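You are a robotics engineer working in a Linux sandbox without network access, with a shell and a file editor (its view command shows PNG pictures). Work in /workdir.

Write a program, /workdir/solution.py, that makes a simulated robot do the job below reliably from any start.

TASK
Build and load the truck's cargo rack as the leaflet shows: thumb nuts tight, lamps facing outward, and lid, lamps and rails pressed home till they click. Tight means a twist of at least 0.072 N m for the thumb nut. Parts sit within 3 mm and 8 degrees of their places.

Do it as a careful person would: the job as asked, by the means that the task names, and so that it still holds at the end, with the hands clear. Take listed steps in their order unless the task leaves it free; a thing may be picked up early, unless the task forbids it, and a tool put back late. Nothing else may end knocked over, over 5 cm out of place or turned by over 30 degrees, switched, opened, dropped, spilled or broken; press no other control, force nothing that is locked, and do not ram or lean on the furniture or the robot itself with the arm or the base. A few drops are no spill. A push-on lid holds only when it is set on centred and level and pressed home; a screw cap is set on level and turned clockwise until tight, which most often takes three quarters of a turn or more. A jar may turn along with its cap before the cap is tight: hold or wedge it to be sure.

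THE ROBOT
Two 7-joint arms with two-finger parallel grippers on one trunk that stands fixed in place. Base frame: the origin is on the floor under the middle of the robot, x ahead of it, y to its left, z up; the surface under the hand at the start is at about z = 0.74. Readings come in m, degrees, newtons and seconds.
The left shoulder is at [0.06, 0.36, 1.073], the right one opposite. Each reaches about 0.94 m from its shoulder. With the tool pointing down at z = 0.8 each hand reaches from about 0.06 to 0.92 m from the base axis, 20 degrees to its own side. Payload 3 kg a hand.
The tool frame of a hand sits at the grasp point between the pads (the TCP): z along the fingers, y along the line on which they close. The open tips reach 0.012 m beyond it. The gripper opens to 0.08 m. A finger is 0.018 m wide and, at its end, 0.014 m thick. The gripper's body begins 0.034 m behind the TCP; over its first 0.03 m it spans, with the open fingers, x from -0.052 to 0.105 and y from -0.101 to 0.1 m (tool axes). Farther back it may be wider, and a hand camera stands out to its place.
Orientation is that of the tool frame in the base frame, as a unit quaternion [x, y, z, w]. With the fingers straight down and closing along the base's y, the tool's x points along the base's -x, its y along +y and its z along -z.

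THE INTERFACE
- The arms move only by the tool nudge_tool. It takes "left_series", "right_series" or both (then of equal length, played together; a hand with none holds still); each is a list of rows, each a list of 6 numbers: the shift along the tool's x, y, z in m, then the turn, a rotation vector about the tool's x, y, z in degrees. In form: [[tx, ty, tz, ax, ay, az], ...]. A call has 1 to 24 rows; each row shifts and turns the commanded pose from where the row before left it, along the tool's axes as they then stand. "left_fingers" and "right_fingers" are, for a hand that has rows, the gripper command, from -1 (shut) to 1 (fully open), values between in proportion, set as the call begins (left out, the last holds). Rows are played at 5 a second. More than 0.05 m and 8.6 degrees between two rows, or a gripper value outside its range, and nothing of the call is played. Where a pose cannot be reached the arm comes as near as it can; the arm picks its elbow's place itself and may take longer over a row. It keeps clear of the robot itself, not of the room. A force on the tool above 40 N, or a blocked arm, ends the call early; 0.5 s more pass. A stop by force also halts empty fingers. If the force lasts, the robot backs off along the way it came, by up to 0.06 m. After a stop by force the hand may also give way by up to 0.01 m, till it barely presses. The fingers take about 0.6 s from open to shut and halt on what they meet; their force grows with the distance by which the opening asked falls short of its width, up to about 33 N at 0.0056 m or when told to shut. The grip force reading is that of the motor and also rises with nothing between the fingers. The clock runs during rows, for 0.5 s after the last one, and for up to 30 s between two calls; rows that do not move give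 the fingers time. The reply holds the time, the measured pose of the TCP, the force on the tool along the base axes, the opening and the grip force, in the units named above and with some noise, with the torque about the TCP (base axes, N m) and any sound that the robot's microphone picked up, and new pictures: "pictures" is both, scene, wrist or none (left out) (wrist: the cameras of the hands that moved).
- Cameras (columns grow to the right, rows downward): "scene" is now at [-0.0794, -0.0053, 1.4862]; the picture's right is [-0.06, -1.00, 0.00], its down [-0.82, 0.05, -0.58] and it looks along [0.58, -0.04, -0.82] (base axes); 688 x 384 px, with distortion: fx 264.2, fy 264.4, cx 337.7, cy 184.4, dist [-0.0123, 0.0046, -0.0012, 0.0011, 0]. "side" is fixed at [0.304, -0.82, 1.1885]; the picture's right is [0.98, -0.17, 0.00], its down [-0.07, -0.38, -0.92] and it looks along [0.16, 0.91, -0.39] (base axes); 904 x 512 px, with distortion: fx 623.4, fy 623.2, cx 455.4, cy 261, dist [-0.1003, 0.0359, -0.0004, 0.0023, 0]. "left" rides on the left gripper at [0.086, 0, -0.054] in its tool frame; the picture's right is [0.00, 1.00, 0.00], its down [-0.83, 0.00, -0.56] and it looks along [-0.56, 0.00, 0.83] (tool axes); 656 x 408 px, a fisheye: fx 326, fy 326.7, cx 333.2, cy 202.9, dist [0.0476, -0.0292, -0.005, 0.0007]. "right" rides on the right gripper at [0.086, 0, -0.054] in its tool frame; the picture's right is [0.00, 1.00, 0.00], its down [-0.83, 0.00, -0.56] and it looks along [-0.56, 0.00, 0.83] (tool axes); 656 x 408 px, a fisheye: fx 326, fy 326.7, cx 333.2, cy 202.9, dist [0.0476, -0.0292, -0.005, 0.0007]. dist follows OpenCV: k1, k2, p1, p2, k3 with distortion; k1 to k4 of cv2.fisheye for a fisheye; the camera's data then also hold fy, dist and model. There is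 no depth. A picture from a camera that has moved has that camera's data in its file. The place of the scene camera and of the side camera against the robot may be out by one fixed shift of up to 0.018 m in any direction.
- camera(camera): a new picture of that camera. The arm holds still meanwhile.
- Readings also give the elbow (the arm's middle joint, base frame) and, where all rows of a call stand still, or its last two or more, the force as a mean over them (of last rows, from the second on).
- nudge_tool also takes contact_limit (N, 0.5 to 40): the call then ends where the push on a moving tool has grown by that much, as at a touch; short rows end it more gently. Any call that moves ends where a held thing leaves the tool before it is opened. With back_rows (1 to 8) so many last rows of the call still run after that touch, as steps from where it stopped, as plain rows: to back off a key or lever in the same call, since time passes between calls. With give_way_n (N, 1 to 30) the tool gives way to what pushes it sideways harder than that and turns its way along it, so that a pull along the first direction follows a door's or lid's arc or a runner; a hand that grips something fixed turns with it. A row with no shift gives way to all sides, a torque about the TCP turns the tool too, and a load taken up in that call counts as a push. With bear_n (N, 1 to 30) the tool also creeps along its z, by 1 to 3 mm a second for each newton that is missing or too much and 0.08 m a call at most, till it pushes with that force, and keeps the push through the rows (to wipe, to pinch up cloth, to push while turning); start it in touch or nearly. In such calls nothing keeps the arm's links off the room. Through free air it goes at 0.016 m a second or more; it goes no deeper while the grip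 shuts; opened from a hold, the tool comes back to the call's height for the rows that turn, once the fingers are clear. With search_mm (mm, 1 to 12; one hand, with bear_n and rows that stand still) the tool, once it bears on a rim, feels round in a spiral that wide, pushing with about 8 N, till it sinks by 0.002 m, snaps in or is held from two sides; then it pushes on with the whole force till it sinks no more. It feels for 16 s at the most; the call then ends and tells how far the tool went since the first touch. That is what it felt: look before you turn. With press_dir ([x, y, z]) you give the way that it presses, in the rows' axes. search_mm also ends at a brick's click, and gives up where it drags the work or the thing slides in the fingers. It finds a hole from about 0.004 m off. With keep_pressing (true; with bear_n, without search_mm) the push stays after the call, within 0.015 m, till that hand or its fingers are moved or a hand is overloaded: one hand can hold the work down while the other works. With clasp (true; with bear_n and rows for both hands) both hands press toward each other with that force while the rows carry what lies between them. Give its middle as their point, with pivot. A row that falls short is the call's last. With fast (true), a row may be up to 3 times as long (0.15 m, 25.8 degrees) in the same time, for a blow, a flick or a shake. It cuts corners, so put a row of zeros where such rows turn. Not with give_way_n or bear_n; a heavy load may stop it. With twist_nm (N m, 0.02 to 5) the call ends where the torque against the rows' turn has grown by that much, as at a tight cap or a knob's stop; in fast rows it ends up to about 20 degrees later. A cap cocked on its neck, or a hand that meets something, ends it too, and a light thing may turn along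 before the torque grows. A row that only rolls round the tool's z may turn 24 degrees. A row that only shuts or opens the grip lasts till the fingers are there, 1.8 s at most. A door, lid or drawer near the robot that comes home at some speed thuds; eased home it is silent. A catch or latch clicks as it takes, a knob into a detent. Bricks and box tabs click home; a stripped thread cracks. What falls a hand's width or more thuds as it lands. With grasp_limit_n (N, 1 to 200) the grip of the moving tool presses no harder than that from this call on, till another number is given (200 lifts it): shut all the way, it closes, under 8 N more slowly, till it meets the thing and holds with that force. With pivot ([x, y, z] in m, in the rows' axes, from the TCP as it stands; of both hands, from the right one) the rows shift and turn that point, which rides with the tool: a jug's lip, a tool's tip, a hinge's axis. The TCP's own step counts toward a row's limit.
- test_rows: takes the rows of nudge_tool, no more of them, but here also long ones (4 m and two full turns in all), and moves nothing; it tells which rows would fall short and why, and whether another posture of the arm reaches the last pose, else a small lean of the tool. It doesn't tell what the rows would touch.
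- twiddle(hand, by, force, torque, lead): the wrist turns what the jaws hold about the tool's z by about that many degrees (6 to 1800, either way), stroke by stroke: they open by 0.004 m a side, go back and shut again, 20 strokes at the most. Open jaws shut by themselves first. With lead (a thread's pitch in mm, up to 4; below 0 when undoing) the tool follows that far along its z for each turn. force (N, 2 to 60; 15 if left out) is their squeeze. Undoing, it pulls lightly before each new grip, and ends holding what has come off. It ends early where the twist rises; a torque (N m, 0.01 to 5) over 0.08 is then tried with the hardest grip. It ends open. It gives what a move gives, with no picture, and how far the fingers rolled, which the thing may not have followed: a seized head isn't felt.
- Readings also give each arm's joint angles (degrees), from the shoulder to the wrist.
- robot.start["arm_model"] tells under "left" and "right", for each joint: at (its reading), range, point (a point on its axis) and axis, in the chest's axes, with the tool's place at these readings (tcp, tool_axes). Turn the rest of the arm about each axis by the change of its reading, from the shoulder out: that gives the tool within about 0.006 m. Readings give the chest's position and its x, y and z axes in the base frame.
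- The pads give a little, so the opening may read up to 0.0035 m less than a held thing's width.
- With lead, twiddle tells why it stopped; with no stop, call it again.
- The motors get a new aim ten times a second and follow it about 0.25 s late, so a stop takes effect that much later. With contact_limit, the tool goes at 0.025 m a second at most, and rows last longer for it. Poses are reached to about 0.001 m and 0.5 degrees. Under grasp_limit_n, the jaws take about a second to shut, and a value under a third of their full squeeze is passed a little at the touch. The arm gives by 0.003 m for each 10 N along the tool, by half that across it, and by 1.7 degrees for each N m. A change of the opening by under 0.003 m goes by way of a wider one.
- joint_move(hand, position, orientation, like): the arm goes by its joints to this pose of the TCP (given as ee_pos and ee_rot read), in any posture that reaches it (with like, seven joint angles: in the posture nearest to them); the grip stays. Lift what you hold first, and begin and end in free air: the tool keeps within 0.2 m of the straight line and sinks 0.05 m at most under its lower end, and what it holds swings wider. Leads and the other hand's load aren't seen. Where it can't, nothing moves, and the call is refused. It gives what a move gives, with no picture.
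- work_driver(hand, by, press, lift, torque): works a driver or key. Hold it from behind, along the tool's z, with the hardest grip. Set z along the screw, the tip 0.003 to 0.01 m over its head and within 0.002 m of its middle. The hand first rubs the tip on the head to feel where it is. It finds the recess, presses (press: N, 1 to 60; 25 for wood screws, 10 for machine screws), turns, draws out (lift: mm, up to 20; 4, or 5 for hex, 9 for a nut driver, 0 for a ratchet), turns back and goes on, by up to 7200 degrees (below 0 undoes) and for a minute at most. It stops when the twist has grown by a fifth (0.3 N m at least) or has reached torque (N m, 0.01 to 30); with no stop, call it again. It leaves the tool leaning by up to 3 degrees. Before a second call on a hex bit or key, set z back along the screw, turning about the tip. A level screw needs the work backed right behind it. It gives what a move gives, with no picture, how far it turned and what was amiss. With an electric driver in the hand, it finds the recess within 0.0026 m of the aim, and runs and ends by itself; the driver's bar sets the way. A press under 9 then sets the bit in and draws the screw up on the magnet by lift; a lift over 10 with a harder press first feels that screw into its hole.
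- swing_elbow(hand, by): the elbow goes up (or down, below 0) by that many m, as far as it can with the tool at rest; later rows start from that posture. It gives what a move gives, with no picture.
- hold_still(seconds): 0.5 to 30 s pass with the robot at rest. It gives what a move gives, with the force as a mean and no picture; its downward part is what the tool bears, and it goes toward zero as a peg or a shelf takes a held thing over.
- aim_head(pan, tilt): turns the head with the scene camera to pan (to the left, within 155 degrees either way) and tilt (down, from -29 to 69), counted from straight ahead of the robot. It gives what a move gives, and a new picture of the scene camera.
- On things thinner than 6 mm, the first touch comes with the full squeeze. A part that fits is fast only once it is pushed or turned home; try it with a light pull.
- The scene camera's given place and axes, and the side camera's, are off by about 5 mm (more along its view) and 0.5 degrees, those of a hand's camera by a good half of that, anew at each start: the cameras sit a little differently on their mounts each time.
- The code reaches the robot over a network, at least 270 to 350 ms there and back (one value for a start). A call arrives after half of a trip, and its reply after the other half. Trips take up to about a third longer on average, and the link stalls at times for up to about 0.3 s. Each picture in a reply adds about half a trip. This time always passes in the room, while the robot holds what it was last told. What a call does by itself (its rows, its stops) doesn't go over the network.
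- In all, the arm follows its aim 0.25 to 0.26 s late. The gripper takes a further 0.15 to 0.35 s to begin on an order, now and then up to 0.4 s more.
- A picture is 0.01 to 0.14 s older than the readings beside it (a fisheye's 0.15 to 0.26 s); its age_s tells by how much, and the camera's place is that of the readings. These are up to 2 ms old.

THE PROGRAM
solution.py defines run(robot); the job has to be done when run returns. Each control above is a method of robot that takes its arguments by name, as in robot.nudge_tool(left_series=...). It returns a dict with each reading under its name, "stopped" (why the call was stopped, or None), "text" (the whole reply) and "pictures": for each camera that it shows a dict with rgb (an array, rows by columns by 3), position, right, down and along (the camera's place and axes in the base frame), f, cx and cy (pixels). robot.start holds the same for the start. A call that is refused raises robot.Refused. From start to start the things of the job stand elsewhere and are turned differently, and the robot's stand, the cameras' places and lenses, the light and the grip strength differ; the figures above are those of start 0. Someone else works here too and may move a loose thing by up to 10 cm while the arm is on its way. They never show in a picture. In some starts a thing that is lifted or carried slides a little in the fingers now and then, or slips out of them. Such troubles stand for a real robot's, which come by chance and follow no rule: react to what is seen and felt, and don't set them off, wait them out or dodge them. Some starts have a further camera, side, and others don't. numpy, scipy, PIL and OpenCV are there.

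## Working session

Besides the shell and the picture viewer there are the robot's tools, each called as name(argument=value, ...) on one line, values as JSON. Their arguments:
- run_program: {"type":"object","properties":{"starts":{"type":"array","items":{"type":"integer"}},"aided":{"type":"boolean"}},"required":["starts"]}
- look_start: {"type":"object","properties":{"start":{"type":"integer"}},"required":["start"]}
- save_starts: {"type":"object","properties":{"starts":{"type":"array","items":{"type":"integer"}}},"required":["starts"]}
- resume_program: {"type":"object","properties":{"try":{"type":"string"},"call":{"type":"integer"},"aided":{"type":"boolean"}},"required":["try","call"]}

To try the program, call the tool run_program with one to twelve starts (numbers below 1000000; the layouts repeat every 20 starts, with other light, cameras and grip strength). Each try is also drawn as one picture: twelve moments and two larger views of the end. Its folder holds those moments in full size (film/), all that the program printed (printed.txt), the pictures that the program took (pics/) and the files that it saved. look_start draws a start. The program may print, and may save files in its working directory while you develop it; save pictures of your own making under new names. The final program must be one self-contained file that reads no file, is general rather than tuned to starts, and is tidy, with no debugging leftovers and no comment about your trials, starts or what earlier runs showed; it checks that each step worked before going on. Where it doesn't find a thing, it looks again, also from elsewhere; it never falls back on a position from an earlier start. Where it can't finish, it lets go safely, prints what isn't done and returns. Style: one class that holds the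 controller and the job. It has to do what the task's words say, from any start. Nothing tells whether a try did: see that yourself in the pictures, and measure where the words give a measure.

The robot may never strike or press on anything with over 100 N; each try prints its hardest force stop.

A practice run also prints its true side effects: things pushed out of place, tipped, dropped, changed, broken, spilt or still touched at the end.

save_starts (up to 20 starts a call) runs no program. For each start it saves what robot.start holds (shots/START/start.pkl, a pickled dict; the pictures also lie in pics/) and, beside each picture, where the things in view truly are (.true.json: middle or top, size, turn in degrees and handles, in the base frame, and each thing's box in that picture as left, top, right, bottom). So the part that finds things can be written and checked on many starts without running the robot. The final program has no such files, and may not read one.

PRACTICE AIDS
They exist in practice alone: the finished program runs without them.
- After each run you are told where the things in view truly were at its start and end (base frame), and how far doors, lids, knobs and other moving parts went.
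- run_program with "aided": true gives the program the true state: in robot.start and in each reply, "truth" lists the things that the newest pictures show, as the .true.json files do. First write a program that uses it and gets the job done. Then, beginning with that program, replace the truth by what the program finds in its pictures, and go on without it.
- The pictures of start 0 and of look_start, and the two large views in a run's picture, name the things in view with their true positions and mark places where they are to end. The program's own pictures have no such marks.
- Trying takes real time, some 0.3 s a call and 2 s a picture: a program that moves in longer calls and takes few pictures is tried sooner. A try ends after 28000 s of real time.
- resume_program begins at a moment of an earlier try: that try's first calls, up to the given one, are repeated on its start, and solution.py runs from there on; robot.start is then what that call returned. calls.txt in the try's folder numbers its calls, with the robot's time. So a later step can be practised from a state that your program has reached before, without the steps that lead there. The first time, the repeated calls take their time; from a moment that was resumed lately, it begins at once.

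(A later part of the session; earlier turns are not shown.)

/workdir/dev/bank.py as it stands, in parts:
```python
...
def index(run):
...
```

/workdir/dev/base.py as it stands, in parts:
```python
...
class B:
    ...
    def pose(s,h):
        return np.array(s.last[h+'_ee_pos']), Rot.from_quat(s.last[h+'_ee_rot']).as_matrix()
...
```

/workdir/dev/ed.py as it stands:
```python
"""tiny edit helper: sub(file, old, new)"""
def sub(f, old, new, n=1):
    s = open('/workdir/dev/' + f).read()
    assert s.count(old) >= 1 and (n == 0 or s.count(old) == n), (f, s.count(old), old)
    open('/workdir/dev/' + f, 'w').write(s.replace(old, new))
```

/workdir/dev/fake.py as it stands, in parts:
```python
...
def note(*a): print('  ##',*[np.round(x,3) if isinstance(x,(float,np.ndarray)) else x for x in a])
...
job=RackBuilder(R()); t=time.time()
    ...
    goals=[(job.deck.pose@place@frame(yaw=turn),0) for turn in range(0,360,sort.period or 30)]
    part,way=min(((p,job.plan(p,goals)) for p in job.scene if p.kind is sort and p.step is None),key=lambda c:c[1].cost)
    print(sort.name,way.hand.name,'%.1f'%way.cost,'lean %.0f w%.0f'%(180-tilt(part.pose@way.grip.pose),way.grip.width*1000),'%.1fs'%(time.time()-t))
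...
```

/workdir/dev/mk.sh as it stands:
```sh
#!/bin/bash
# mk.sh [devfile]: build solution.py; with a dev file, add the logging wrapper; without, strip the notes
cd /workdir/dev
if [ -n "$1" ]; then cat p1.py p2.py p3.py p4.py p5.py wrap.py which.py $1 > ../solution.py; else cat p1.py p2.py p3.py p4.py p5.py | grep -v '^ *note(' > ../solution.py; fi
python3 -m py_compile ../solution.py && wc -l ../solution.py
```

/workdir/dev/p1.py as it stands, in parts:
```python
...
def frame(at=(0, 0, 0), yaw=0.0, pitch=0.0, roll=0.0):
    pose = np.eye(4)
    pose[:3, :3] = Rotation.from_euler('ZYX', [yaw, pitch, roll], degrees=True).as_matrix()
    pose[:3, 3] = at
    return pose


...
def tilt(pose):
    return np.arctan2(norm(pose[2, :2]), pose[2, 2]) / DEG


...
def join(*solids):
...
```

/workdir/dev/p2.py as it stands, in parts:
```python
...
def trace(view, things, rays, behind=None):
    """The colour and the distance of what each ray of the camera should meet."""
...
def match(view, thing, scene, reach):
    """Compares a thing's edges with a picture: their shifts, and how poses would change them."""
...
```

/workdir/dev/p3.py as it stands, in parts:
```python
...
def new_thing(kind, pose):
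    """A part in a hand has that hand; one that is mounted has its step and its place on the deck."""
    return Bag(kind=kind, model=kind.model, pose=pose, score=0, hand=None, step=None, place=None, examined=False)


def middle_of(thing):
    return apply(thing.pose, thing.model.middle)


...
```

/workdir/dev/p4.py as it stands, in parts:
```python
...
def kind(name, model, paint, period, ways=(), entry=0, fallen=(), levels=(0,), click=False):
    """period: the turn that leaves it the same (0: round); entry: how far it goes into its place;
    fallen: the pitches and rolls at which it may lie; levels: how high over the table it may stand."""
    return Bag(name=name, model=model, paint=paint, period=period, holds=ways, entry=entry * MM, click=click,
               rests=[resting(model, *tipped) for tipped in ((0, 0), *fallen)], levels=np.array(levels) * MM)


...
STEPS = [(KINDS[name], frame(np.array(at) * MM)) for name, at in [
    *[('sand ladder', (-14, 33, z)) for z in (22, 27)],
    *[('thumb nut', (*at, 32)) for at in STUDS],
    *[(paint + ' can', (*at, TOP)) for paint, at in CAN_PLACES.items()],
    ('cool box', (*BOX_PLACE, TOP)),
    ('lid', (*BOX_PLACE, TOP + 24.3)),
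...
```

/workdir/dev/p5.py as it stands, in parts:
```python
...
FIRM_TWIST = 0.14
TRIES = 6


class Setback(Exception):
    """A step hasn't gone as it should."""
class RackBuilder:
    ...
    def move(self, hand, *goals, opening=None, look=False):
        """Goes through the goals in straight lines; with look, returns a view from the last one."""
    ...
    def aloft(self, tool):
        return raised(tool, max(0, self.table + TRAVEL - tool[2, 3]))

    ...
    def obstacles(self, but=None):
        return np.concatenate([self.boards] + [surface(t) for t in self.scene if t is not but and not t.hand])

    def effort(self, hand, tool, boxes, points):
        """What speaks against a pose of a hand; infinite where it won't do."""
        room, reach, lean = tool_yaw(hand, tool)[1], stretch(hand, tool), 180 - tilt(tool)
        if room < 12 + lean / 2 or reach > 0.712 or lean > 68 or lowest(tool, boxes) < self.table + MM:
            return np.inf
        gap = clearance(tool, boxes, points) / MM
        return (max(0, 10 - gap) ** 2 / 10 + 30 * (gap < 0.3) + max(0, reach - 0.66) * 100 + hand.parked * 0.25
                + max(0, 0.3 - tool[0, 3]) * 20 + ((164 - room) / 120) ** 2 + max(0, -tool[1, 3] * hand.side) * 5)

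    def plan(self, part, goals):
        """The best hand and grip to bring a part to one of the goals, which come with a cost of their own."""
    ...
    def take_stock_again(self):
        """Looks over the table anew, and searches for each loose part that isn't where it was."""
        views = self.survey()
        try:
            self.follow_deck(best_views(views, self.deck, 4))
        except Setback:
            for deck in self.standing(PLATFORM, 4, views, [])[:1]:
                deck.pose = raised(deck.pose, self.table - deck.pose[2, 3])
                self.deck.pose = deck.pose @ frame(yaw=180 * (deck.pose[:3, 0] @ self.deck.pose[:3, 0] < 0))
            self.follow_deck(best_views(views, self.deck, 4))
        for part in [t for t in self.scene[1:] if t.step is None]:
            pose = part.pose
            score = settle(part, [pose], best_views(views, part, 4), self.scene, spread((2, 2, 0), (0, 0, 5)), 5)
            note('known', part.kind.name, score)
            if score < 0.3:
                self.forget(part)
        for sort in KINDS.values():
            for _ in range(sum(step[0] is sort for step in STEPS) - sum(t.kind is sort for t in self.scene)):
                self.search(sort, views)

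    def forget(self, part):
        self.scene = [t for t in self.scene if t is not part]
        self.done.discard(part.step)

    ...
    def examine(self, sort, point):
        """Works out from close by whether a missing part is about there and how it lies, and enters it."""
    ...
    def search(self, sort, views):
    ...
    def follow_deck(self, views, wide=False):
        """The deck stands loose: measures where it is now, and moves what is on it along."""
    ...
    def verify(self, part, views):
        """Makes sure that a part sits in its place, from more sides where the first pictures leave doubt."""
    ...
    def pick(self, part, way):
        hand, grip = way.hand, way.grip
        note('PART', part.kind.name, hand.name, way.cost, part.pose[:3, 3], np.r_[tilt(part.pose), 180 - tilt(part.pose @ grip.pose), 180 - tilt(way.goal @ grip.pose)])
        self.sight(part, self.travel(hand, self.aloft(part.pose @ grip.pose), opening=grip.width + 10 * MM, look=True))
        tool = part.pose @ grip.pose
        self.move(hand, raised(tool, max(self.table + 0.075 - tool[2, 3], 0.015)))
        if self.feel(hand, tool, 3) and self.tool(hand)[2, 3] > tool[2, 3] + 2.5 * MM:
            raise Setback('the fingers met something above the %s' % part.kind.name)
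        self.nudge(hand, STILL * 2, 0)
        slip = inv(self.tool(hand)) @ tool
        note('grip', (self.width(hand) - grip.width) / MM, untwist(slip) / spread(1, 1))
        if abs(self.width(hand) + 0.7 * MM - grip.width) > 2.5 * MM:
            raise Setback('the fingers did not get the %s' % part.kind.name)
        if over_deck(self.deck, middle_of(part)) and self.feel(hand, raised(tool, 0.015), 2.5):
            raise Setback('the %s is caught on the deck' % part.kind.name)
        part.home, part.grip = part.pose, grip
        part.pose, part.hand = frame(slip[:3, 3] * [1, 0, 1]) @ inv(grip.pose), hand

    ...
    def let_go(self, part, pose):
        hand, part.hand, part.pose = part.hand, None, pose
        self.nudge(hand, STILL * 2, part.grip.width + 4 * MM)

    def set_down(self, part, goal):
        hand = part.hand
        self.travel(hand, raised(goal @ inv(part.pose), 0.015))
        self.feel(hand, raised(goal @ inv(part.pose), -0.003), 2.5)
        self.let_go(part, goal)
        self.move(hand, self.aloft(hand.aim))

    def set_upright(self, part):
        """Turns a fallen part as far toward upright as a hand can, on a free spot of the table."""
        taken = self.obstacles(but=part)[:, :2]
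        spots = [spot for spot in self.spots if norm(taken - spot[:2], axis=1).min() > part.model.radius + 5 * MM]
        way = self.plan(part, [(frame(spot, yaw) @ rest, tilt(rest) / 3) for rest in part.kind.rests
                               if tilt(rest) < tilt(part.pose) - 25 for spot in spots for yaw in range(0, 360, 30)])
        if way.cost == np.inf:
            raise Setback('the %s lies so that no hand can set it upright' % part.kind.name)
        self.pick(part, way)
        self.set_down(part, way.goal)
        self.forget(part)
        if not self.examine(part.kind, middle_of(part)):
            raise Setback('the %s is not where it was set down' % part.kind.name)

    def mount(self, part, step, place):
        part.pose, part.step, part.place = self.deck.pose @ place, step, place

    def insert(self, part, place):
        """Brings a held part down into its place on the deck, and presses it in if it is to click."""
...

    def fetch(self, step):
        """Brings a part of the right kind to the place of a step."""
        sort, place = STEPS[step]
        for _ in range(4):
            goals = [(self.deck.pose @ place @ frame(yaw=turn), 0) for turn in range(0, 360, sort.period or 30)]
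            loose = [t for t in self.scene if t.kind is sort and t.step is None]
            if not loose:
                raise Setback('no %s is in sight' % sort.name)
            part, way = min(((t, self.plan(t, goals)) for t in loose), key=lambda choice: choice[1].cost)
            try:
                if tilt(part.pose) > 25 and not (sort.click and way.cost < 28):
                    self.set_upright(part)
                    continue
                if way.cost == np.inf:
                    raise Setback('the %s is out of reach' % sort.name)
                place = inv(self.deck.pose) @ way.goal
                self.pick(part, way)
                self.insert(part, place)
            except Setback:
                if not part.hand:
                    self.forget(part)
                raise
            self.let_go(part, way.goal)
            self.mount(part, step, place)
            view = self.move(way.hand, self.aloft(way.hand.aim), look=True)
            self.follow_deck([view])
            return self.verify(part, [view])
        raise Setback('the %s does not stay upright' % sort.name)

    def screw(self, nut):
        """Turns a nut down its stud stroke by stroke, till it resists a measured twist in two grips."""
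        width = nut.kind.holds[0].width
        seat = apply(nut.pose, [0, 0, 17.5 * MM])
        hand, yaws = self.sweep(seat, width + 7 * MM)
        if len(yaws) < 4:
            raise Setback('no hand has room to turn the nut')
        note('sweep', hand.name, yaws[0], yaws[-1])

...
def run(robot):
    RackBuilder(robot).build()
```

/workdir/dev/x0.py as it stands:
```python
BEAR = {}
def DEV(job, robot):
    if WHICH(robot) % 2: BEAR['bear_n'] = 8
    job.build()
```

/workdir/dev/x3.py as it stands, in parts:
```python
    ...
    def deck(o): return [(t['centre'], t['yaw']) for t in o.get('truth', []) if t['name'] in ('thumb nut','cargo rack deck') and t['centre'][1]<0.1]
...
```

```bash
cd /workdir/dev; python3 - <<'E'
from ed import sub
s=open('p5.py').read()
a=s.index('    def set_upright'); b=s.index('    def mount')
s=s[:a]+'''    def set_aside(self, part, limit):
        """Moves a part to a free spot and as far toward upright as a hand can, if that takes no more effort."""
        taken = self.obstacles(but=part)[:, :2]
        spots = [spot for spot in self.spots if norm(taken - spot[:2], axis=1).min() > part.model.radius + 0.015]
        rests = [rest for rest in part.kind.rests if tilt(rest) < max(tilt(part.pose) - 25, 1)]
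        way = self.plan(part, [(frame(spot, yaw) @ rest, tilt(rest) / 3)
                               for rest in rests for spot in spots for yaw in range(0, 360, 30)])
        if way.cost >= limit:
            return False
        self.pick(part, way)
        self.set_down(part, way.goal)
        self.forget(part)
        if not self.examine(part.kind, middle_of(part)):
            raise Setback('the %s is not where it was set down' % part.kind.name)
        return True

'''+s[b:]
a=s.index('    def fetch'); b=s.index('    def screw')
s=s[:a]+'''    def choose(self, sort, place):
        """The loose part of a kind to take next, and the way to bring it to a place. One that stands close to
        the places goes first, before it is hemmed in. One that can't be brought as it lies is set aside first."""
        def haste(choice):
            places = [(self.deck.pose @ at)[:3, 3] for other, at in STEPS if other is sort]
            return choice[1].cost + 200 * min(0.08, norm(places - choice[0].pose[:3, 3], axis=1).min())

        goals = [(self.deck.pose @ place @ frame(yaw=turn), 0) for turn in range(0, 360, sort.period or 30)]
        for _ in range(4):
            choices = [(t, self.plan(t, goals)) for t in self.scene if t.kind is sort and t.step is None]
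            if not choices:
                raise Setback('no %s is in sight' % sort.name)
            part, way = min(choices, key=haste)
            if tilt(part.pose) > 25 and (way.cost > CLASH or not sort.click):
                if not self.set_aside(part, np.inf):
                    break
            elif way.cost < CLASH or part.examined or not self.set_aside(part, CLASH / 2):
                if way.cost < np.inf:
                    return part, way
                break
        raise Setback('no hand can take the %s as it lies' % sort.name)

    def fetch(self, step):
        """Brings a part of the right kind to the place of a step."""
        part, way = self.choose(*STEPS[step])
        place = inv(self.deck.pose) @ way.goal
        self.pick(part, way)
        self.insert(part, place)
        self.let_go(part, way.goal)
        self.mount(part, step, place)
        view = self.move(way.hand, self.aloft(way.hand.aim), look=True)
        self.follow_deck([view])
        self.verify(part, [view])

'''+s[b:]
open('p5.py','w').write(s)
sub('p5.py',"TRIES = 6\n","CLASH = 30              # the effort of a pose in which the hand touches something\nTRIES = 6\n")
sub('p5.py',"30 * (gap < 0.3)","CLASH * (gap < 0.3)")
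sub('p5.py','''        note('PART',''','''        part.doubtful = True
        note('PART',''')
sub('p5.py','''        part.pose, part.step, part.place = self.deck.pose @ place, step, place
''','''        part.pose, part.step, part.place, part.doubtful = self.deck.pose @ place, step, place, False
''')
sub('p5.py',"            if score < 0.3:\n                self.forget(part)","            if score < 0.3 or part.doubtful:\n                self.forget(part)")
sub('p3.py',"place=None, examined=False)","place=None,\n               examined=False, doubtful=False)")
sub('fake.py',"key=lambda c:c[1].cost)","key=lambda c:c[1].cost+200*min(0.08,norm([(job.deck.pose@at)[:3,3] for o,at in STEPS if o is sort]-c[0].pose[:3,3],axis=1).min()))")
E
python3 fake.py 012_start24 | grep -v found | tail -7; ./mk.sh x0.py
```

```text
gas bottle right 0.0 lean 0 w25 0.3s
lamp right 7.0 lean 15 w14 0.4s
lamp right 2.7 lean 0 w14 0.2s
lamp right 2.7 lean 0 w14 0.2s
lamp right 2.0 lean 0 w14 0.1s
rail left 0.0 lean 0 w6 0.2s
rail left 6.5 lean 0 w6 0.1s
1379 ../solution.py
```

run_program(starts=[30,31,32,33,34,35], aided=true)

```text
start 30: the program ran to its end; ended at 300 s after 79 calls; force stops 0; side effects: none; picture: runs/014_start30/film.png
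truly, at the start (base frame, m): cargo rack deck middle [0.433, 0.16, 0.762], turned -87.0 degrees; sand ladder middle [0.288, 0.358, 0.752], turned -85.0 degrees; sand ladder middle [0.35, 0.363, 0.752], turned -85.0 degrees; red jerry can middle [0.407, 0.463, 0.764], turned 11.0 degrees; green jerry can middle [0.295, 0.072, 0.764], turned 110.0 degrees; blue jerry can middle [0.691, 0.448, 0.764], turned 170.0 degrees; model cool box middle [0.369, -0.046, 0.755], turned -150.0 degrees; model gas bottle middle [0.577, 0.037, 0.763], turned -23.0 degrees; model fire extinguisher middle [0.417, -0.104, 0.763], turned 111.0 degrees; model tool chest middle [0.528, -0.12, 0.751], turned 82.0 degrees; thumb nut middle [0.464, 0.326, 0.748], turned 147.0 degrees; thumb nut middle [0.289, 0.219, 0.748], turned -76.0 degrees; cool box lid middle [0.311, -0.15, 0.747], turned 44.0 degrees; model spot lamp middle [0.644, 0.052, 0.757], turned -72.0 degrees; model spot lamp middle [0.281, -0.077, 0.757], turned -143.0 degrees; model spot lamp middle [0.404, -0.15, 0.757], turned 100.0 degrees
truly, at the end (base frame, m): cargo rack deck middle [0.433, 0.16, 0.762], turned -87.0 degrees; sand ladder middle [0.288, 0.358, 0.752], turned -85.0 degrees; sand ladder middle [0.35, 0.363, 0.752], turned -85.0 degrees; red jerry can middle [0.407, 0.463, 0.764], turned 11.0 degrees; green jerry can middle [0.295, 0.072, 0.764], turned 110.0 degrees; blue jerry can middle [0.691, 0.448, 0.764], turned 170.0 degrees; model cool box middle [0.369, -0.046, 0.755], turned -150.0 degrees; model gas bottle middle [0.577, 0.037, 0.763], turned -23.0 degrees; model fire extinguisher middle [0.417, -0.104, 0.763], turned 111.0 degrees; model tool chest middle [0.528, -0.12, 0.751], turned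 82.0 degrees; thumb nut middle [0.464, 0.326, 0.748], turned 147.0 degrees; thumb nut middle [0.289, 0.219, 0.748], turned -76.0 degrees; cool box lid middle [0.311, -0.15, 0.747], turned 44.0 degrees; model spot lamp middle [0.644, 0.052, 0.757], turned -72.0 degrees; model spot lamp middle [0.281, -0.077, 0.757], turned -143.0 degrees; model spot lamp middle [0.404, -0.15, 0.757], turned 100.0 degrees
Setback: the fingers did not get the sand ladder.
Setback: the hand fell short of its goal.
Setback: the fingers did not get the sand ladder.
Setback: the fingers did not get the sand ladder.
Setback: the fingers did not get the sand ladder.
Setback: the fingers did not get the sand ladder.
Not done: sand ladder, sand ladder, thumb nut, thumb nut, blue can, green can, red can, cool box, lid, tool chest, extinguisher, gas bottle, lamp, lamp, lamp, lamp, rail, rail.

start 31: the program ran to its end; ended at 1245 s after 360 calls; force stops 0; side effects: none; picture: runs/014_start31/film.png
truly, at the start (base frame, m): cargo rack deck middle [0.545, 0.024, 0.762], turned -88.0 degrees; sand ladder middle [0.424, 0.27, 0.752], turned -94.0 degrees; sand ladder middle [0.486, 0.265, 0.752], turned -94.0 degrees; red jerry can middle [0.651, 0.196, 0.764], turned -167.0 degrees; green jerry can middle [0.589, 0.194, 0.764], turned -73.0 degrees; blue jerry can middle [0.79, 0.159, 0.764], turned 19.0 degrees; model cool box middle [0.473, -0.162, 0.755], turned -92.0 degrees; model gas bottle middle [0.407, -0.059, 0.763], turned -101.0 degrees; model fire extinguisher middle [0.424, -0.108, 0.763], turned -43.0 degrees; model tool chest middle [0.548, -0.323, 0.751], turned 38.0 degrees; thumb nut middle [0.781, 0.215, 0.748], turned 1.0 degrees; thumb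 nut middle [0.408, 0.059, 0.748], turned 108.0 degrees; cool box lid middle [0.495, -0.247, 0.747], turned 21.0 degrees; model spot lamp middle [0.717, -0.234, 0.757], turned -108.0 degrees; model spot lamp middle [0.531, -0.172, 0.757], turned 72.0 degrees; model spot lamp middle [0.373, -0.202, 0.757], turned -165.0 degrees
truly, at the end (base frame, m): cargo rack deck middle [0.543, 0.029, 0.762], turned -88.0 degrees; sand ladder middle [0.575, 0.044, 0.764], turned -87.0 degrees; sand ladder middle [0.575, 0.044, 0.769], turned -87.0 degrees; red jerry can middle [0.501, 0.122, 0.778], turned -88.0 degrees; green jerry can middle [0.54, 0.125, 0.778], turned -88.0 degrees; blue jerry can middle [0.577, 0.126, 0.778], turned -87.0 degrees; model cool box middle [0.51, 0.059, 0.769], turned -88.0 degrees; model gas bottle middle [0.511, -0.003, 0.777], turned -74.0 degrees; model fire extinguisher middle [0.513, -0.045, 0.777], turned -86.0 degrees; model tool chest middle [0.574, -0.039, 0.765], turned -88.0 degrees; thumb nut middle [0.577, 0.008, 0.78], turned -34.0 degrees; thumb nut middle [0.574, 0.08, 0.78], turned 96.0 degrees; cool box lid middle [0.51, 0.059, 0.786], turned 92.0 degrees; model spot lamp middle [0.599, -0.079, 0.771], turned -88.0 degrees; model spot lamp middle [0.497, -0.083, 0.771], turned -88.0 degrees; model spot lamp middle [0.531, -0.081, 0.771], turned -87.0 degrees
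Setback: the deck is not where it was.
Setback: the fingers met something above the rail.
Setback: the fingers met something above the rail.
Setback: the fingers met something above the rail.
Setback: the fingers met something above the rail.
Setback: the fingers met something above the rail.
Setback: the fingers met something above the rail.
Not done: rail.

start 32: the program ran to its end; ended at 853 s after 269 calls; force stops 0; side effects: none; picture: runs/014_start32/film.png
truly, at the start (base frame, m): cargo rack deck middle [0.583, 0.026, 0.762], turned -93.0 degrees; sand ladder middle [0.469, 0.226, 0.752], turned -92.0 degrees; sand ladder middle [0.531, 0.223, 0.752], turned -92.0 degrees; red jerry can middle [0.735, 0.159, 0.764], turned -118.0 degrees; green jerry can middle [0.508, 0.313, 0.764], turned 156.0 degrees; blue jerry can middle [0.671, 0.254, 0.764], turned 24.0 degrees; model cool box middle [0.454, 0.09, 0.755], turned -117.0 degrees; model gas bottle middle [0.795, -0.22, 0.763], turned 99.0 degrees; model fire extinguisher middle [0.458, -0.195, 0.763], turned -177.0 degrees; model tool chest middle [0.439, -0.147, 0.751], turned 121.0 degrees; thumb nut middle [0.47, -0.031, 0.748], turned 94.0 degrees; thumb nut middle [0.61, 0.185, 0.748], turned 168.0 degrees; cool box lid middle [0.444, -0.266, 0.747], turned -172.0 degrees; model spot lamp middle [0.717, -0.199, 0.757], turned -35.0 degrees; model spot lamp middle [0.522, -0.165, 0.757], turned -10.0 degrees; model spot lamp middle [0.539, -0.206, 0.757], turned 179.0 degrees
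truly, at the end (base frame, m): cargo rack deck middle [0.583, 0.028, 0.762], turned -93.0 degrees; sand ladder middle [0.616, 0.041, 0.764], turned -93.0 degrees; sand ladder middle [0.616, 0.041, 0.769], turned -93.0 degrees; red jerry can middle [0.55, 0.125, 0.778], turned -94.0 degrees; green jerry can middle [0.588, 0.124, 0.778], turned -94.0 degrees; blue jerry can middle [0.626, 0.122, 0.778], turned -93.0 degrees; model cool box middle [0.554, 0.062, 0.769], turned -93.0 degrees; model gas bottle middle [0.548, 0.0, 0.777], turned 125.0 degrees; model fire extinguisher middle [0.546, -0.042, 0.777], turned -93.0 degrees; model tool chest middle [0.606, -0.043, 0.765], turned -93.0 degrees; thumb nut middle [0.614, 0.004, 0.78], turned 141.0 degrees; thumb nut middle [0.618, 0.076, 0.78], turned 174.0 degrees; cool box lid middle [0.554, 0.062, 0.786], turned -93.0 degrees; model spot lamp middle [0.628, -0.084, 0.771], turned -93.0 degrees; model spot lamp middle [0.594, -0.082, 0.771], turned -93.0 degrees; model spot lamp middle [0.526, -0.078, 0.771], turned -92.0 degrees
The rack is built and loaded.

start 33: the program ran to its end; ended at 994 s after 236 calls; force stops 0; side effects: none; picture: runs/014_start33/film.png
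truly, at the start (base frame, m): cargo rack deck middle [0.563, -0.015, 0.762], turned 90.0 degrees; sand ladder middle [0.564, 0.178, 0.752], turned -83.0 degrees; sand ladder middle [0.626, 0.185, 0.752], turned -83.0 degrees; red jerry can middle [0.751, 0.237, 0.764], turned -136.0 degrees; green jerry can middle [0.457, 0.204, 0.764], turned 167.0 degrees; blue jerry can middle [0.731, 0.162, 0.764], turned -2.0 degrees; model cool box middle [0.564, -0.256, 0.755], turned 127.0 degrees; model gas bottle middle [0.7, -0.352, 0.763], turned -103.0 degrees; model fire extinguisher middle [0.443, -0.229, 0.763], turned 35.0 degrees; model tool chest middle [0.488, -0.301, 0.751], turned -113.0 degrees; thumb nut middle [0.432, 0.076, 0.748], turned -29.0 degrees; thumb nut middle [0.684, 0.133, 0.748], turned 92.0 degrees; cool box lid middle [0.416, -0.31, 0.747], turned -85.0 degrees; model spot lamp middle [0.57, -0.33, 0.757], turned -77.0 degrees; model spot lamp middle [0.65, -0.339, 0.757], turned 108.0 degrees; model spot lamp middle [0.439, -0.117, 0.757], turned -28.0 degrees
truly, at the end (base frame, m): cargo rack deck middle [0.558, -0.011, 0.762], turned 90.0 degrees; sand ladder middle [0.526, -0.026, 0.764], turned -90.0 degrees; sand ladder middle [0.525, -0.026, 0.769], turned -90.0 degrees; red jerry can middle [0.593, -0.046, 0.767], turned -25.0 degrees; green jerry can middle [0.559, -0.106, 0.778], turned 90.0 degrees; blue jerry can middle [0.521, -0.107, 0.778], turned 90.0 degrees; model cool box middle [0.564, -0.256, 0.755], turned 127.0 degrees; model gas bottle middle [0.7, -0.352, 0.763], turned -103.0 degrees; model fire extinguisher middle [0.443, -0.229, 0.763], turned 35.0 degrees; model tool chest middle [0.488, -0.301, 0.751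], turned -113.0 degrees; thumb nut middle [0.525, -0.061, 0.78], turned -54.0 degrees; thumb nut middle [0.525, 0.011, 0.78], turned 122.0 degrees; cool box lid middle [0.416, -0.31, 0.747], turned -85.0 degrees; model spot lamp middle [0.57, -0.33, 0.757], turned -77.0 degrees; model spot lamp middle [0.65, -0.339, 0.757], turned 108.0 degrees; model spot lamp middle [0.439, -0.117, 0.757], turned -28.0 degrees
Setback: stopped in row 21 (left hand): the held thing left the tool; the commanded pose is now the measured one.
Setback: the fingers met something above the red can.
Setback: no red can is in sight.
Setback: the fingers met something above the red can.
Setback: no red can is in sight.
Setback: no red can is in sight.
Not done: red can, cool box, lid, tool chest, extinguisher, gas bottle, lamp, lamp, lamp, lamp, rail, rail.

start 34: the program ran to its end; ended at 324 s after 115 calls; force stops 0; side effects: none; picture: runs/014_start34/film.png
truly, at the start (base frame, m): cargo rack deck middle [0.447, -0.026, 0.762], turned -89.0 degrees; sand ladder middle [0.307, 0.211, 0.752], turned -97.0 degrees; sand ladder middle [0.369, 0.204, 0.752], turned -97.0 degrees; red jerry can middle [0.588, 0.223, 0.764], turned -145.0 degrees; green jerry can middle [0.621, 0.145, 0.764], turned -77.0 degrees; blue jerry can middle [0.464, 0.227, 0.764], turned -17.0 degrees; model cool box middle [0.309, 0.075, 0.755], turned 135.0 degrees; model gas bottle middle [0.598, -0.355, 0.763], turned -116.0 degrees; model fire extinguisher middle [0.479, -0.352, 0.763], turned -64.0 degrees; model tool chest middle [0.324, -0.099, 0.751], turned 88.0 degrees; thumb nut middle [0.625, 0.082, 0.748], turned -92.0 degrees; thumb nut middle [0.254, 0.252,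 0.748], turned -63.0 degrees; cool box lid middle [0.346, -0.266, 0.747], turned 72.0 degrees; model spot lamp middle [0.292, -0.163, 0.757], turned 133.0 degrees; model spot lamp middle [0.306, -0.364, 0.757], turned -18.0 degrees; model spot lamp middle [0.281, -0.254, 0.757], turned -125.0 degrees
truly, at the end (base frame, m): cargo rack deck middle [0.446, -0.024, 0.762], turned -89.0 degrees; sand ladder middle [0.479, -0.01, 0.764], turned -88.0 degrees; sand ladder middle [0.479, -0.01, 0.769], turned -88.0 degrees; red jerry can middle [0.588, 0.223, 0.764], turned -145.0 degrees; green jerry can middle [0.621, 0.145, 0.764], turned -77.0 degrees; blue jerry can middle [0.464, 0.227, 0.764], turned -17.0 degrees; model cool box middle [0.309, 0.075, 0.755], turned 135.0 degrees; model gas bottle middle [0.598, -0.355, 0.763], turned -116.0 degrees; model fire extinguisher middle [0.479, -0.352, 0.763], turned -64.0 degrees; model tool chest middle [0.324, -0.099, 0.751], turned 88.0 degrees; thumb nut middle [0.478, 0.026, 0.78], turned -113.0 degrees; thumb nut middle [0.254, 0.252, 0.748], turned -63.0 degrees; cool box lid middle [0.346, -0.266, 0.747], turned 72.0 degrees; model spot lamp middle [0.292, -0.163, 0.757], turned 133.0 degrees; model spot lamp middle [0.306, -0.364, 0.757], turned -18.0 degrees; model spot lamp middle [0.281, -0.254, 0.757], turned -125.0 degrees
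Setback: the hand fell short of its goal.
Setback: the hand fell short of its goal.
Setback: the hand fell short of its goal.
Setback: the hand fell short of its goal.
Setback: the hand fell short of its goal.
Setback: the hand fell short of its goal.
Setback: the hand fell short of its goal.
Setback: the hand fell short of its goal.
Setback: the hand fell short of its goal.
Setback: the hand fell short of its goal.
Setback: the hand fell short of its goal.
Setback: the hand fell short of its goal.
Not done: thumb nut, blue can, green can, red can, cool box, lid, tool chest, extinguisher, gas bottle, lamp, lamp, lamp, lamp, rail, rail.

start 35: the program ran to its end; ended at 1017 s after 320 calls; force stops 0; side effects: none; picture: runs/014_start35/film.png
truly, at the start (base frame, m): cargo rack deck middle [0.548, -0.021, 0.762], turned -92.0 degrees; sand ladder middle [0.454, 0.189, 0.752], turned -96.0 degrees; sand ladder middle [0.515, 0.183, 0.752], turned -96.0 degrees; red jerry can middle [0.611, 0.174, 0.764], turned -144.0 degrees; green jerry can middle [0.647, 0.26, 0.764], turned 112.0 degrees; blue jerry can middle [0.374, 0.269, 0.764], turned -117.0 degrees; model cool box middle [0.47, -0.228, 0.755], turned -156.0 degrees; model gas bottle middle [0.386, -0.119, 0.763], turned -38.0 degrees; model fire extinguisher middle [0.385, -0.172, 0.763], turned 58.0 degrees; model tool chest middle [0.626, -0.336, 0.751], turned 58.0 degrees; thumb nut middle [0.393, -0.035, 0.748], turned 115.0 degrees; thumb nut middle [0.422, 0.03, 0.748], turned -158.0 degrees; cool box lid middle [0.38, -0.35, 0.747], turned 27.0 degrees; model spot lamp middle [0.546, -0.194, 0.757], turned 24.0 degrees; model spot lamp middle [0.598, -0.241, 0.763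], turned 26.0 degrees; model spot lamp middle [0.521, -0.291, 0.757], turned -80.0 degrees
truly, at the end (base frame, m): cargo rack deck middle [0.547, -0.02, 0.762], turned -92.0 degrees; sand ladder middle [0.581, -0.007, 0.764], turned -92.0 degrees; sand ladder middle [0.58, -0.007, 0.769], turned -92.0 degrees; red jerry can middle [0.512, 0.077, 0.778], turned -92.0 degrees; green jerry can middle [0.549, 0.076, 0.778], turned -92.0 degrees; blue jerry can middle [0.587, 0.076, 0.778], turned -92.0 degrees; model cool box middle [0.517, 0.014, 0.769], turned -92.0 degrees; model gas bottle middle [0.512, -0.049, 0.777], turned -37.0 degrees; model fire extinguisher middle [0.511, -0.091, 0.777], turned -94.0 degrees; model tool chest middle [0.573, -0.09, 0.765], turned 89.0 degrees; thumb nut middle [0.579, -0.043, 0.78], turned 95.0 degrees; thumb nut middle [0.581, 0.029, 0.78], turned -179.0 degrees; cool box lid middle [0.517, 0.014, 0.786], turned 88.0 degrees; model spot lamp middle [0.595, -0.131, 0.771], turned -92.0 degrees; model spot lamp middle [0.527, -0.129, 0.771], turned -92.0 degrees; model spot lamp middle [0.561, -0.13, 0.771], turned -92.0 degrees
Setback: the tool chest does not go into its place.
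The rack is built and loaded.
```

```bash
cd /workdir/dev; cat > sm.py <<'E'
"""one line per part from trace.txt;  sm.py [-q] RUN...   (-q: only lines with something unusual)"""
import sys,re,glob
def nums(s): return [float(x) for x in re.findall(r'-?\d+\.?\d*(?:e-?\d+)?',s)]
def v(a,idx): return ','.join('%.1f'%a[i] for i in idx)
Q='-q' in sys.argv
for f in [f for run in sys.argv[1:] if run[0]!='-' for f in sorted(glob.glob('/workdir/runs/%s/trace.txt'%run))]:
    out=['== '+f.split('/')[-2]]; n=0; sb=0; fin=[]
    for l in open(f):
        l=l.strip()
        if not l.startswith('##'):
            n=int(l.split()[0])
            for w in ('thud','pop','crack'):
                if 'heard' in l and w in l.split('heard')[1]: out[-1]+=' '+w.upper()
            continue
        k,*r=l[3:].split(' ',1); r=r[0] if r else ''; a=nums(r)
        if k=='PART':
            m=re.match(r'(.*) (left|right) (\S+)',r); out.append('%3d %-6s %s c%.0f'%(n+1,m[1].split()[-1][:6] if 'can' not in m[1] else m[1][:5],m[2][0],float(m[3]))+(' TILT%.0f'%a[-3] if a[-3]>1 else '')+(' lean%.0f>%.0f'%(a[-2],a[-1]) if abs(a[-2])+abs(a[-1])>1 else ''))
        elif k=='look': out[-1]+=' L%.2f'%a[0]+('(%s)'%v(a,(1,2,6)) if max(abs(a[1]),abs(a[2]),abs(a[6])/3)>2 else '')
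        elif k=='grip': out[-1]+=' G%.1f'%a[0]+('(%s)'%v(a,(1,2,3)) if max(map(abs,a[1:4]))>2 else '')
        elif k=='deck': out[-1]+=' D%.2f'%a[0]+('(%s)'%v(a,(1,2,6)) if max(abs(a[1]),abs(a[2]),abs(a[6])*2)>2 else '')
        elif k=='held': out[-1]+=' H%.2f'%a[0]+(' SLID%.2f(%s)'%(a[7],v(a,(8,9,10))) if a[7]>a[0]+0.05 else '')
        elif k=='at':
            s=' @%s%s'%(v(a,(0,1,2)),'*'*int(a[6]))
            if not out[-1].endswith(s): out[-1]+=s
        elif k=='check':
            if ' C0' in out[-1][-30:] or ' C-' in out[-1][-30:] or fin or out[-1].count(' D')>=3 and 'rail' in out[-1] and ' C' in out[-1]: fin.append('%s %.2f'%(r.split(']')[1].split()[-1][:4],a[0]))
            else: out[-1]+=' C%.2f'%a[0]+('(%s)'%v(a,(1,2,3,6)) if max(abs(a[1]),abs(a[2]),abs(a[3]),abs(a[6])/2)>2 else '')
        elif k=='screwed': out[-1]+=' S'+r
        elif k=='SETBACK':
            out[-1]+=' !!%d %s'%(n,r[:60]); sb+=1
            if sb>5: break
        elif k in('known','found','sweep'): pass
        elif k in('guess','examine'): out.append('      %d %s %s'%(n,k.upper(),r))
        else: out[-1]+=' %s:%s'%(k.upper(),r[:100])
    if Q: out=[o for i,o in enumerate(out) if i==0 or re.search('!!|SLID|POP|THUD|CRACK|GUESS|EXAMINE|TILT|PRESS| c[2-9]\\d|[LHCD]0\\.[012]',o) or o.count(' H')>1]
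    print('\n'.join(out)+('\n   final: '+', '.join(fin) if fin else ''))
E
python3 sm.py 014_start32 014_start35 | cut -c1-330; head -24 ../runs/014_start30/trace.txt | grep -v found | cut -c1-250; sed -n 25,45p ../runs/014_start30/trace.txt | cut -c1-250
```

```text
== 014_start32
  7 ladder l c3 L0.73 G-1.4 D0.55 H0.50 @-0.5,0.6,-0.2 D0.55 C0.65
 17 ladder l c8 L0.74 G-0.9 D0.57 H0.45 @-0.2,0.3,-1.1 D0.54 C0.38(1.4,0.6,2.6,-0.0)
 26 nut    l c4 L0.59 G-1.1 D0.54 H0.44 @-0.7,1.1,-4.5 D0.54 C0.41(0.1,-0.6,4.3,-1.2) S2184 D0.55
 81 nut    l c4 L0.49 G-1.3 D0.56 H0.42 @0.1,0.1,-4.4 D0.57 C0.40(-0.6,-0.5,3.9,-0.5) S2183 D0.57
136 blue   l c0 L0.57 G-0.4 D0.53 H0.24 @-0.2,0.9,-0.3 D0.53 C0.27(-0.0,-0.4,1.3,4.6)
145 green  l c2 L0.66 G0.1 D0.54 H0.29 @1.2,0.2,-1.0 D0.57 C0.34(-0.2,-1.0,2.5,-0.3)
154 red c  l c1 L0.59 G0.0 D0.55 H0.34 @-0.2,-0.2,-0.9 D0.59 C0.43
163 box    l c1 L0.40 G-0.1 D0.63 H0.27 @-0.4,0.4,0.2 D0.62 C0.27(-1.0,0.3,-2.2,-1.0)
172 lid    r c4 L0.77 G-1.0 D0.50 H0.45 @-0.1,-0.7,0.2* D0.54 C0.72
183 chest  r c8 lean15>15 L0.59 G-0.9 D0.47 H0.33 @0.4,0.3,-0.8 D0.50 C0.56(0.3,0.9,3.6,0.2)
192 exting r c1 L0.58 G-0.9 D0.57 H0.43 @-0.5,-0.4,0.5 D0.55 C0.47
201 bottle r c1 L0.54 G-0.4 D0.61 H0.40 @0.0,-0.3,0.2 D0.57 C0.42
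210 lamp   r c3 L0.63 G-1.8 D0.62 H0.51 @-0.6,-0.2,0.1* D0.66 C0.50
219 lamp   r c3 L0.58 G-1.4 D0.56 H0.41 @-0.1,0.0,0.0* D0.59 C0.42
228 lamp   r c2 L0.48 G-1.4 D0.49 H0.39 @-0.2,0.0,-0.3* D0.51 C0.50
237 lamp   r c2 L0.55 G-1.6 D0.55 H0.47 @-0.5,-0.1,-0.2* D0.63 C0.49
246 rail   l c2 L0.48 G0.0 D0.35 H0.54 @0.2,0.0,-0.9* D0.41 C0.54(-0.4,0.0,2.2,0.0)
256 rail   l c14 L0.46 G0.3 D0.52 H0.51 @0.7,0.2,-1.4* D0.60 C0.55 D0.43
   final: ladd 0.37, ladd 0.12, nut 0.21, nut 0.31, can 0.47, can 0.42, can 0.41, box 0.24, lid 0.61, bott 0.33, exti 0.41, rail 0.46, rail 0.44, lamp 0.49, lamp 0.51, lamp 0.49, lamp 0.48, ches 0.48
== 014_start35
  7 ladder l c3 L0.76 G-0.9 D0.63 H0.55 @-0.0,0.2,0.6 D0.63 C0.69
 17 ladder l c9 L0.78 G-0.9(-0.1,2.4,0.3) D0.63 H0.46 @-0.6,-0.0,-2.5 D0.63 C0.41
 26 nut    l c4 L0.64 G-1.2 D0.59 H0.40 @0.9,-0.1,-4.4 D0.57 C0.52(0.1,-0.6,3.7,-0.1) S2184 D0.62
 81 nut    l c4 L0.67 G-0.7 D0.58 H0.48 @-0.4,-0.0,-4.5 D0.62 C0.43(0.1,-0.5,4.3,-0.4) S2187 D0.66
137 blue   l c1 L0.60 G-0.3 D0.57 H0.23 @-0.5,-0.1,-0.3 D0.61 C0.30(-0.7,0.7,0.7,-4.2)
147 green  l c2 L0.63 G0.2 D0.55 H0.31 @1.2,-0.1,-1.1 D0.63 C0.37
156 red c  l c1 L0.68 G0.4 D0.57 H0.38 @-0.8,0.1,-0.5 D0.62 C0.46
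165 box    r c1 L0.45 G0.0 D0.52 H0.32 @-0.3,-0.1,0.3 D0.55 C0.31(0.9,-0.2,-2.7,0.1)
175 lid    r c3 L0.76 G-1.3(-1.8,0.1,2.0) D0.51 H0.53 @-0.2,-0.5,0.3* D0.58 C0.68
185 chest  r c8 L0.62 G-0.5 D0.47 H0.24 SLID0.34(5.3,0.1,2.4) @-1.6,-0.3,-6.5 D0.47 H0.31 @-0.9,-0.1,-6.4 D0.50 H0.31 @-1.2,-1.5,-6.6 D0.48 H0.30 @-0.4,1.3,-6.8 D0.49 H0.30 @-2.8,0.5,-6.8 D0.46 H0.30 @1.4,0.2,-6.5 !!207 the tool chest does not go into its place D0.56
      219 GUESS tool chest 0.6365 [0.632 -0.338 0.749] [-0.00 0.02 -1]
      223 EXAMINE tool chest [0.579 632 -338 754 -0.01 -0.00 1] [0.558 631 -338 749 -0.03 0.01 -1] [0.493 633 -336 751 -1 -0.00 -0.03]
224 chest  r c8 L0.61 G-0.4 D0.48 H0.33 @-0.9,0.4,-0.1 D0.60 C0.62(0.4,0.2,2.1,0.2)
233 exting r c1 L0.52 G-0.6 D0.52 H0.42 @-0.3,0.2,0.6 D0.59 C0.43
242 bottle r c0 L0.57 G-0.2 D0.66 H0.42 @-0.8,0.3,0.4 D0.61 C0.41
251 lamp   r c3 L0.58 G-1.3 D0.61 H0.57 @-0.1,0.4,-0.2* D0.62 C0.49
260 lamp   r c3 L0.64 G-1.2 D0.56 H0.46 @0.3,-0.1,-0.4* D0.61 C0.43
269 lamp   r c2 L0.51 G-1.7 D0.46 H0.40 @-0.4,0.1,-0.3* D0.54 C0.40
278 lamp   r c6 L0.61 G-0.8
      288 EXAMINE lamp [0.59 470 -231 757 -0.00 -0.01 1] [0.217 469 -230 754 -0.01 0.797 0.604] [0.214 472 -232 755 -0.08 -0.937 0.34]
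289 lamp   r c2 L0.57 G-1.3 D0.44 H0.44 @-0.0,-0.1,0.2* D0.53 C0.49
298 rail   r c0 L0.45 G0.2 D0.51 H0.42 SLID0.50(1.8,-0.2,-5.5) @0.5,0.1,-1.5* D0.52 C0.44
307 rail   r c8 L0.44 G0.2 D0.46 H0.46 @-0.6,0.2,-0.9* D0.55 C0.47 D0.49
   final: ladd 0.40, ladd 0.12, nut 0.28, nut 0.30, can 0.54, can 0.47, can 0.47, box 0.24, lid 0.61, bott 0.34, exti 0.39, rail 0.45, rail 0.42, lamp 0.59, lamp 0.54, lamp 0.50, ches 0.52, lamp 0.53
1 t3/6 nudge left=11 right=11 fast=True picture=wrist fingers=1 fingers=1 -> [520.3,330.3,1039.5] F[-0.36,-0.19,-0.15] M[-0.02,-0.02,0.02] w79.9 q3,7=[2,3]
2 t6/11 nudge left=10 right=10 fast=True picture=wrist fingers=1 fingers=1 -> [680.6,330.7,1040.5] F[0.03,0.43,-0.2] M[0.01,0.02,0.0] w79.9 q3,7=[2,3]
3 t10/18 nudge left=14 right=14 fast=True picture=wrist fingers=1 fingers=1 -> [360.1,329.8,1039.3] F[0.12,-0.15,0.04] M[0.0,-0.01,0.03] w79.9 q3,7=[2,3]
4 t14/24 nudge left=12 right=12 fast=True picture=wrist fingers=1 fingers=1 -> [359.4,99.1,1040.4] F[-0.13,0.05,-0.27] M[0.03,0.02,0.0] w79.9 q3,7=[21,27]
5 t17/30 nudge left=10 right=10 fast=True picture=wrist fingers=1 fingers=1 -> [520.8,101.6,1040.6] F[0.26,0.06,0.06] M[0.01,-0.01,0.01] w79.9 q3,7=[18,26]
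6 t20/35 nudge left=10 right=10 fast=True picture=wrist fingers=1 fingers=1 -> [679.7,100.0,1039.9] F[0.09,0.03,0.05] M[-0.01,0.03,0.01] w79.9 q3,7=[14,25]
      ## PART sand ladder left 3.162 [0.349 0.363 0.749] [0.00 0.00 0.00]
7 t54/244 nudge right=11 fast=True -> [361.6,-479.7,1001.3] F[0.2,0.2,0.4] M[0.02,0.0,0.01] w80.2 q3,7=[-14,-14]
8 t59/251 nudge left=15 fast=True picture=wrist fingers=0.0 -> [348.7,363.7,865.9] F[0.32,-0.08,0.11] M[0.01,-0.01,0.03] w39.9 q3,7=[-67,-49]
      ## look 0.794 [-0.08 -0.49 0.00 -0.00 0.00 -0.07]
9 t61/253 nudge left=3 -> [352.2,364.6,813.4] F[0.2,-0.2,-0.1] M[0.01,0.02,0.0] w39.9 q3,7=[-86,-63]
10 t62/254 nudge left=12 contact=3 -> [351.7,362.6,807.6] F[-0.2,0.9,0.5] M[-0.04,0.04,0.01] w39.9 q3,7=[-104,-74] | left hand out of reach, approached as far as the arm can: row 2 (row 2: the arm would meet the robot's body; short by 0.003 m and 0.0
11 t64/256 nudge left=2 fingers=-1.0 -> [351.6,362.4,807.2] F[0.07,-0.1,0.19] M[-0.05,0.01,0.0] w0.0 q3,7=[-108,-73]
      ## grip -30 [0.944 -1.81 49.4 -0.08 0.08 0.02]
      ## SETBACK the fingers did not get the sand ladder
12 t65/257 nudge left=2 fingers=-0.85 -> [351.6,362.4,807.2] F[-0.21,0.01,0.17] M[0.01,0.0,0.02] w5.9 q3,7=[-108,-73]
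13 t66/259 nudge left=12 fast=True -> [351.6,362.5,808.0] F[0.6,-0.4,-1.1] M[0.01,0.02,0.03] w5.9 q3,7=[-101,-74] | left hand out of reach, approached as far as the arm can: row 1 (row 1: joint 4 at its end (1 is at the shoulder); short by 0.011 m an
      ## SETBACK the hand fell short of its goal
14 t68/260 nudge left=2 fingers=-0.7 -> [351.7,362.4,808.8] F[-0.18,0.0,-0.23] M[0.0,-0.02,0.02] w11.7 q3,7=[-95,-72]
15 t72/263 nudge left=12 fast=True -> [357.1,482.2,1002.1] F[0.4,0.2,-0.1] M[-0.01,-0.02,0.02] w11.7 q3,7=[-38,1]
16 t76/269 nudge left=16 right=16 fast=True picture=wrist fingers=1 fingers=1 -> [519.1,329.6,1041.7] F[-0.23,0.05,0.22] M[-0.04,-0.03,-0.02] w79.9 q3,7=[-33,5]
17 t79/275 nudge left=10 right=10 fast=True picture=wrist fingers=1 fingers=1 -> [679.0,330.0,1041.9] F[-0.05,-0.17,0.0] M[-0.02,0.04,0.01] w79.9 q3,7=[-35,-6]
18 t83/281 nudge left=14 right=14 fast=True picture=wrist fingers=1 fingers=1 -> [361.2,329.4,1040.9] F[-0.26,0.28,0.02] M[0.01,0.02,0.01] w79.9 q3,7=[-27,19]
19 t86/287 nudge left=12 right=12 fast=True picture=wrist fingers=1 fingers=1 -> [359.7,100.0,1038.8] F[0.2,-0.34,0.0] M[-0.02,0.03,-0.02] w79.9 q3,7=[-12,36]
20 t90/294 nudge left=10 right=10 fast=True picture=wrist fingers=1 fingers=1 -> [520.6,99.8,1042.2] F[0.03,0.17,0.09] M[0.03,0.02,-0.01] w79.9 q3,7=[-17,23]
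21 t93/299 nudge left=10 right=10 fast=True picture=wrist fingers=1 fingers=1 -> [680.1,99.9,1041.9] F[-0.14,0.16,-0.11] M[0.0,0.05,0.01] w79.9 q3,7=[-21,15]
      ## deck 0.6083 [-0.07 0.06 0.07 0.00 -0.01 0.02]
```

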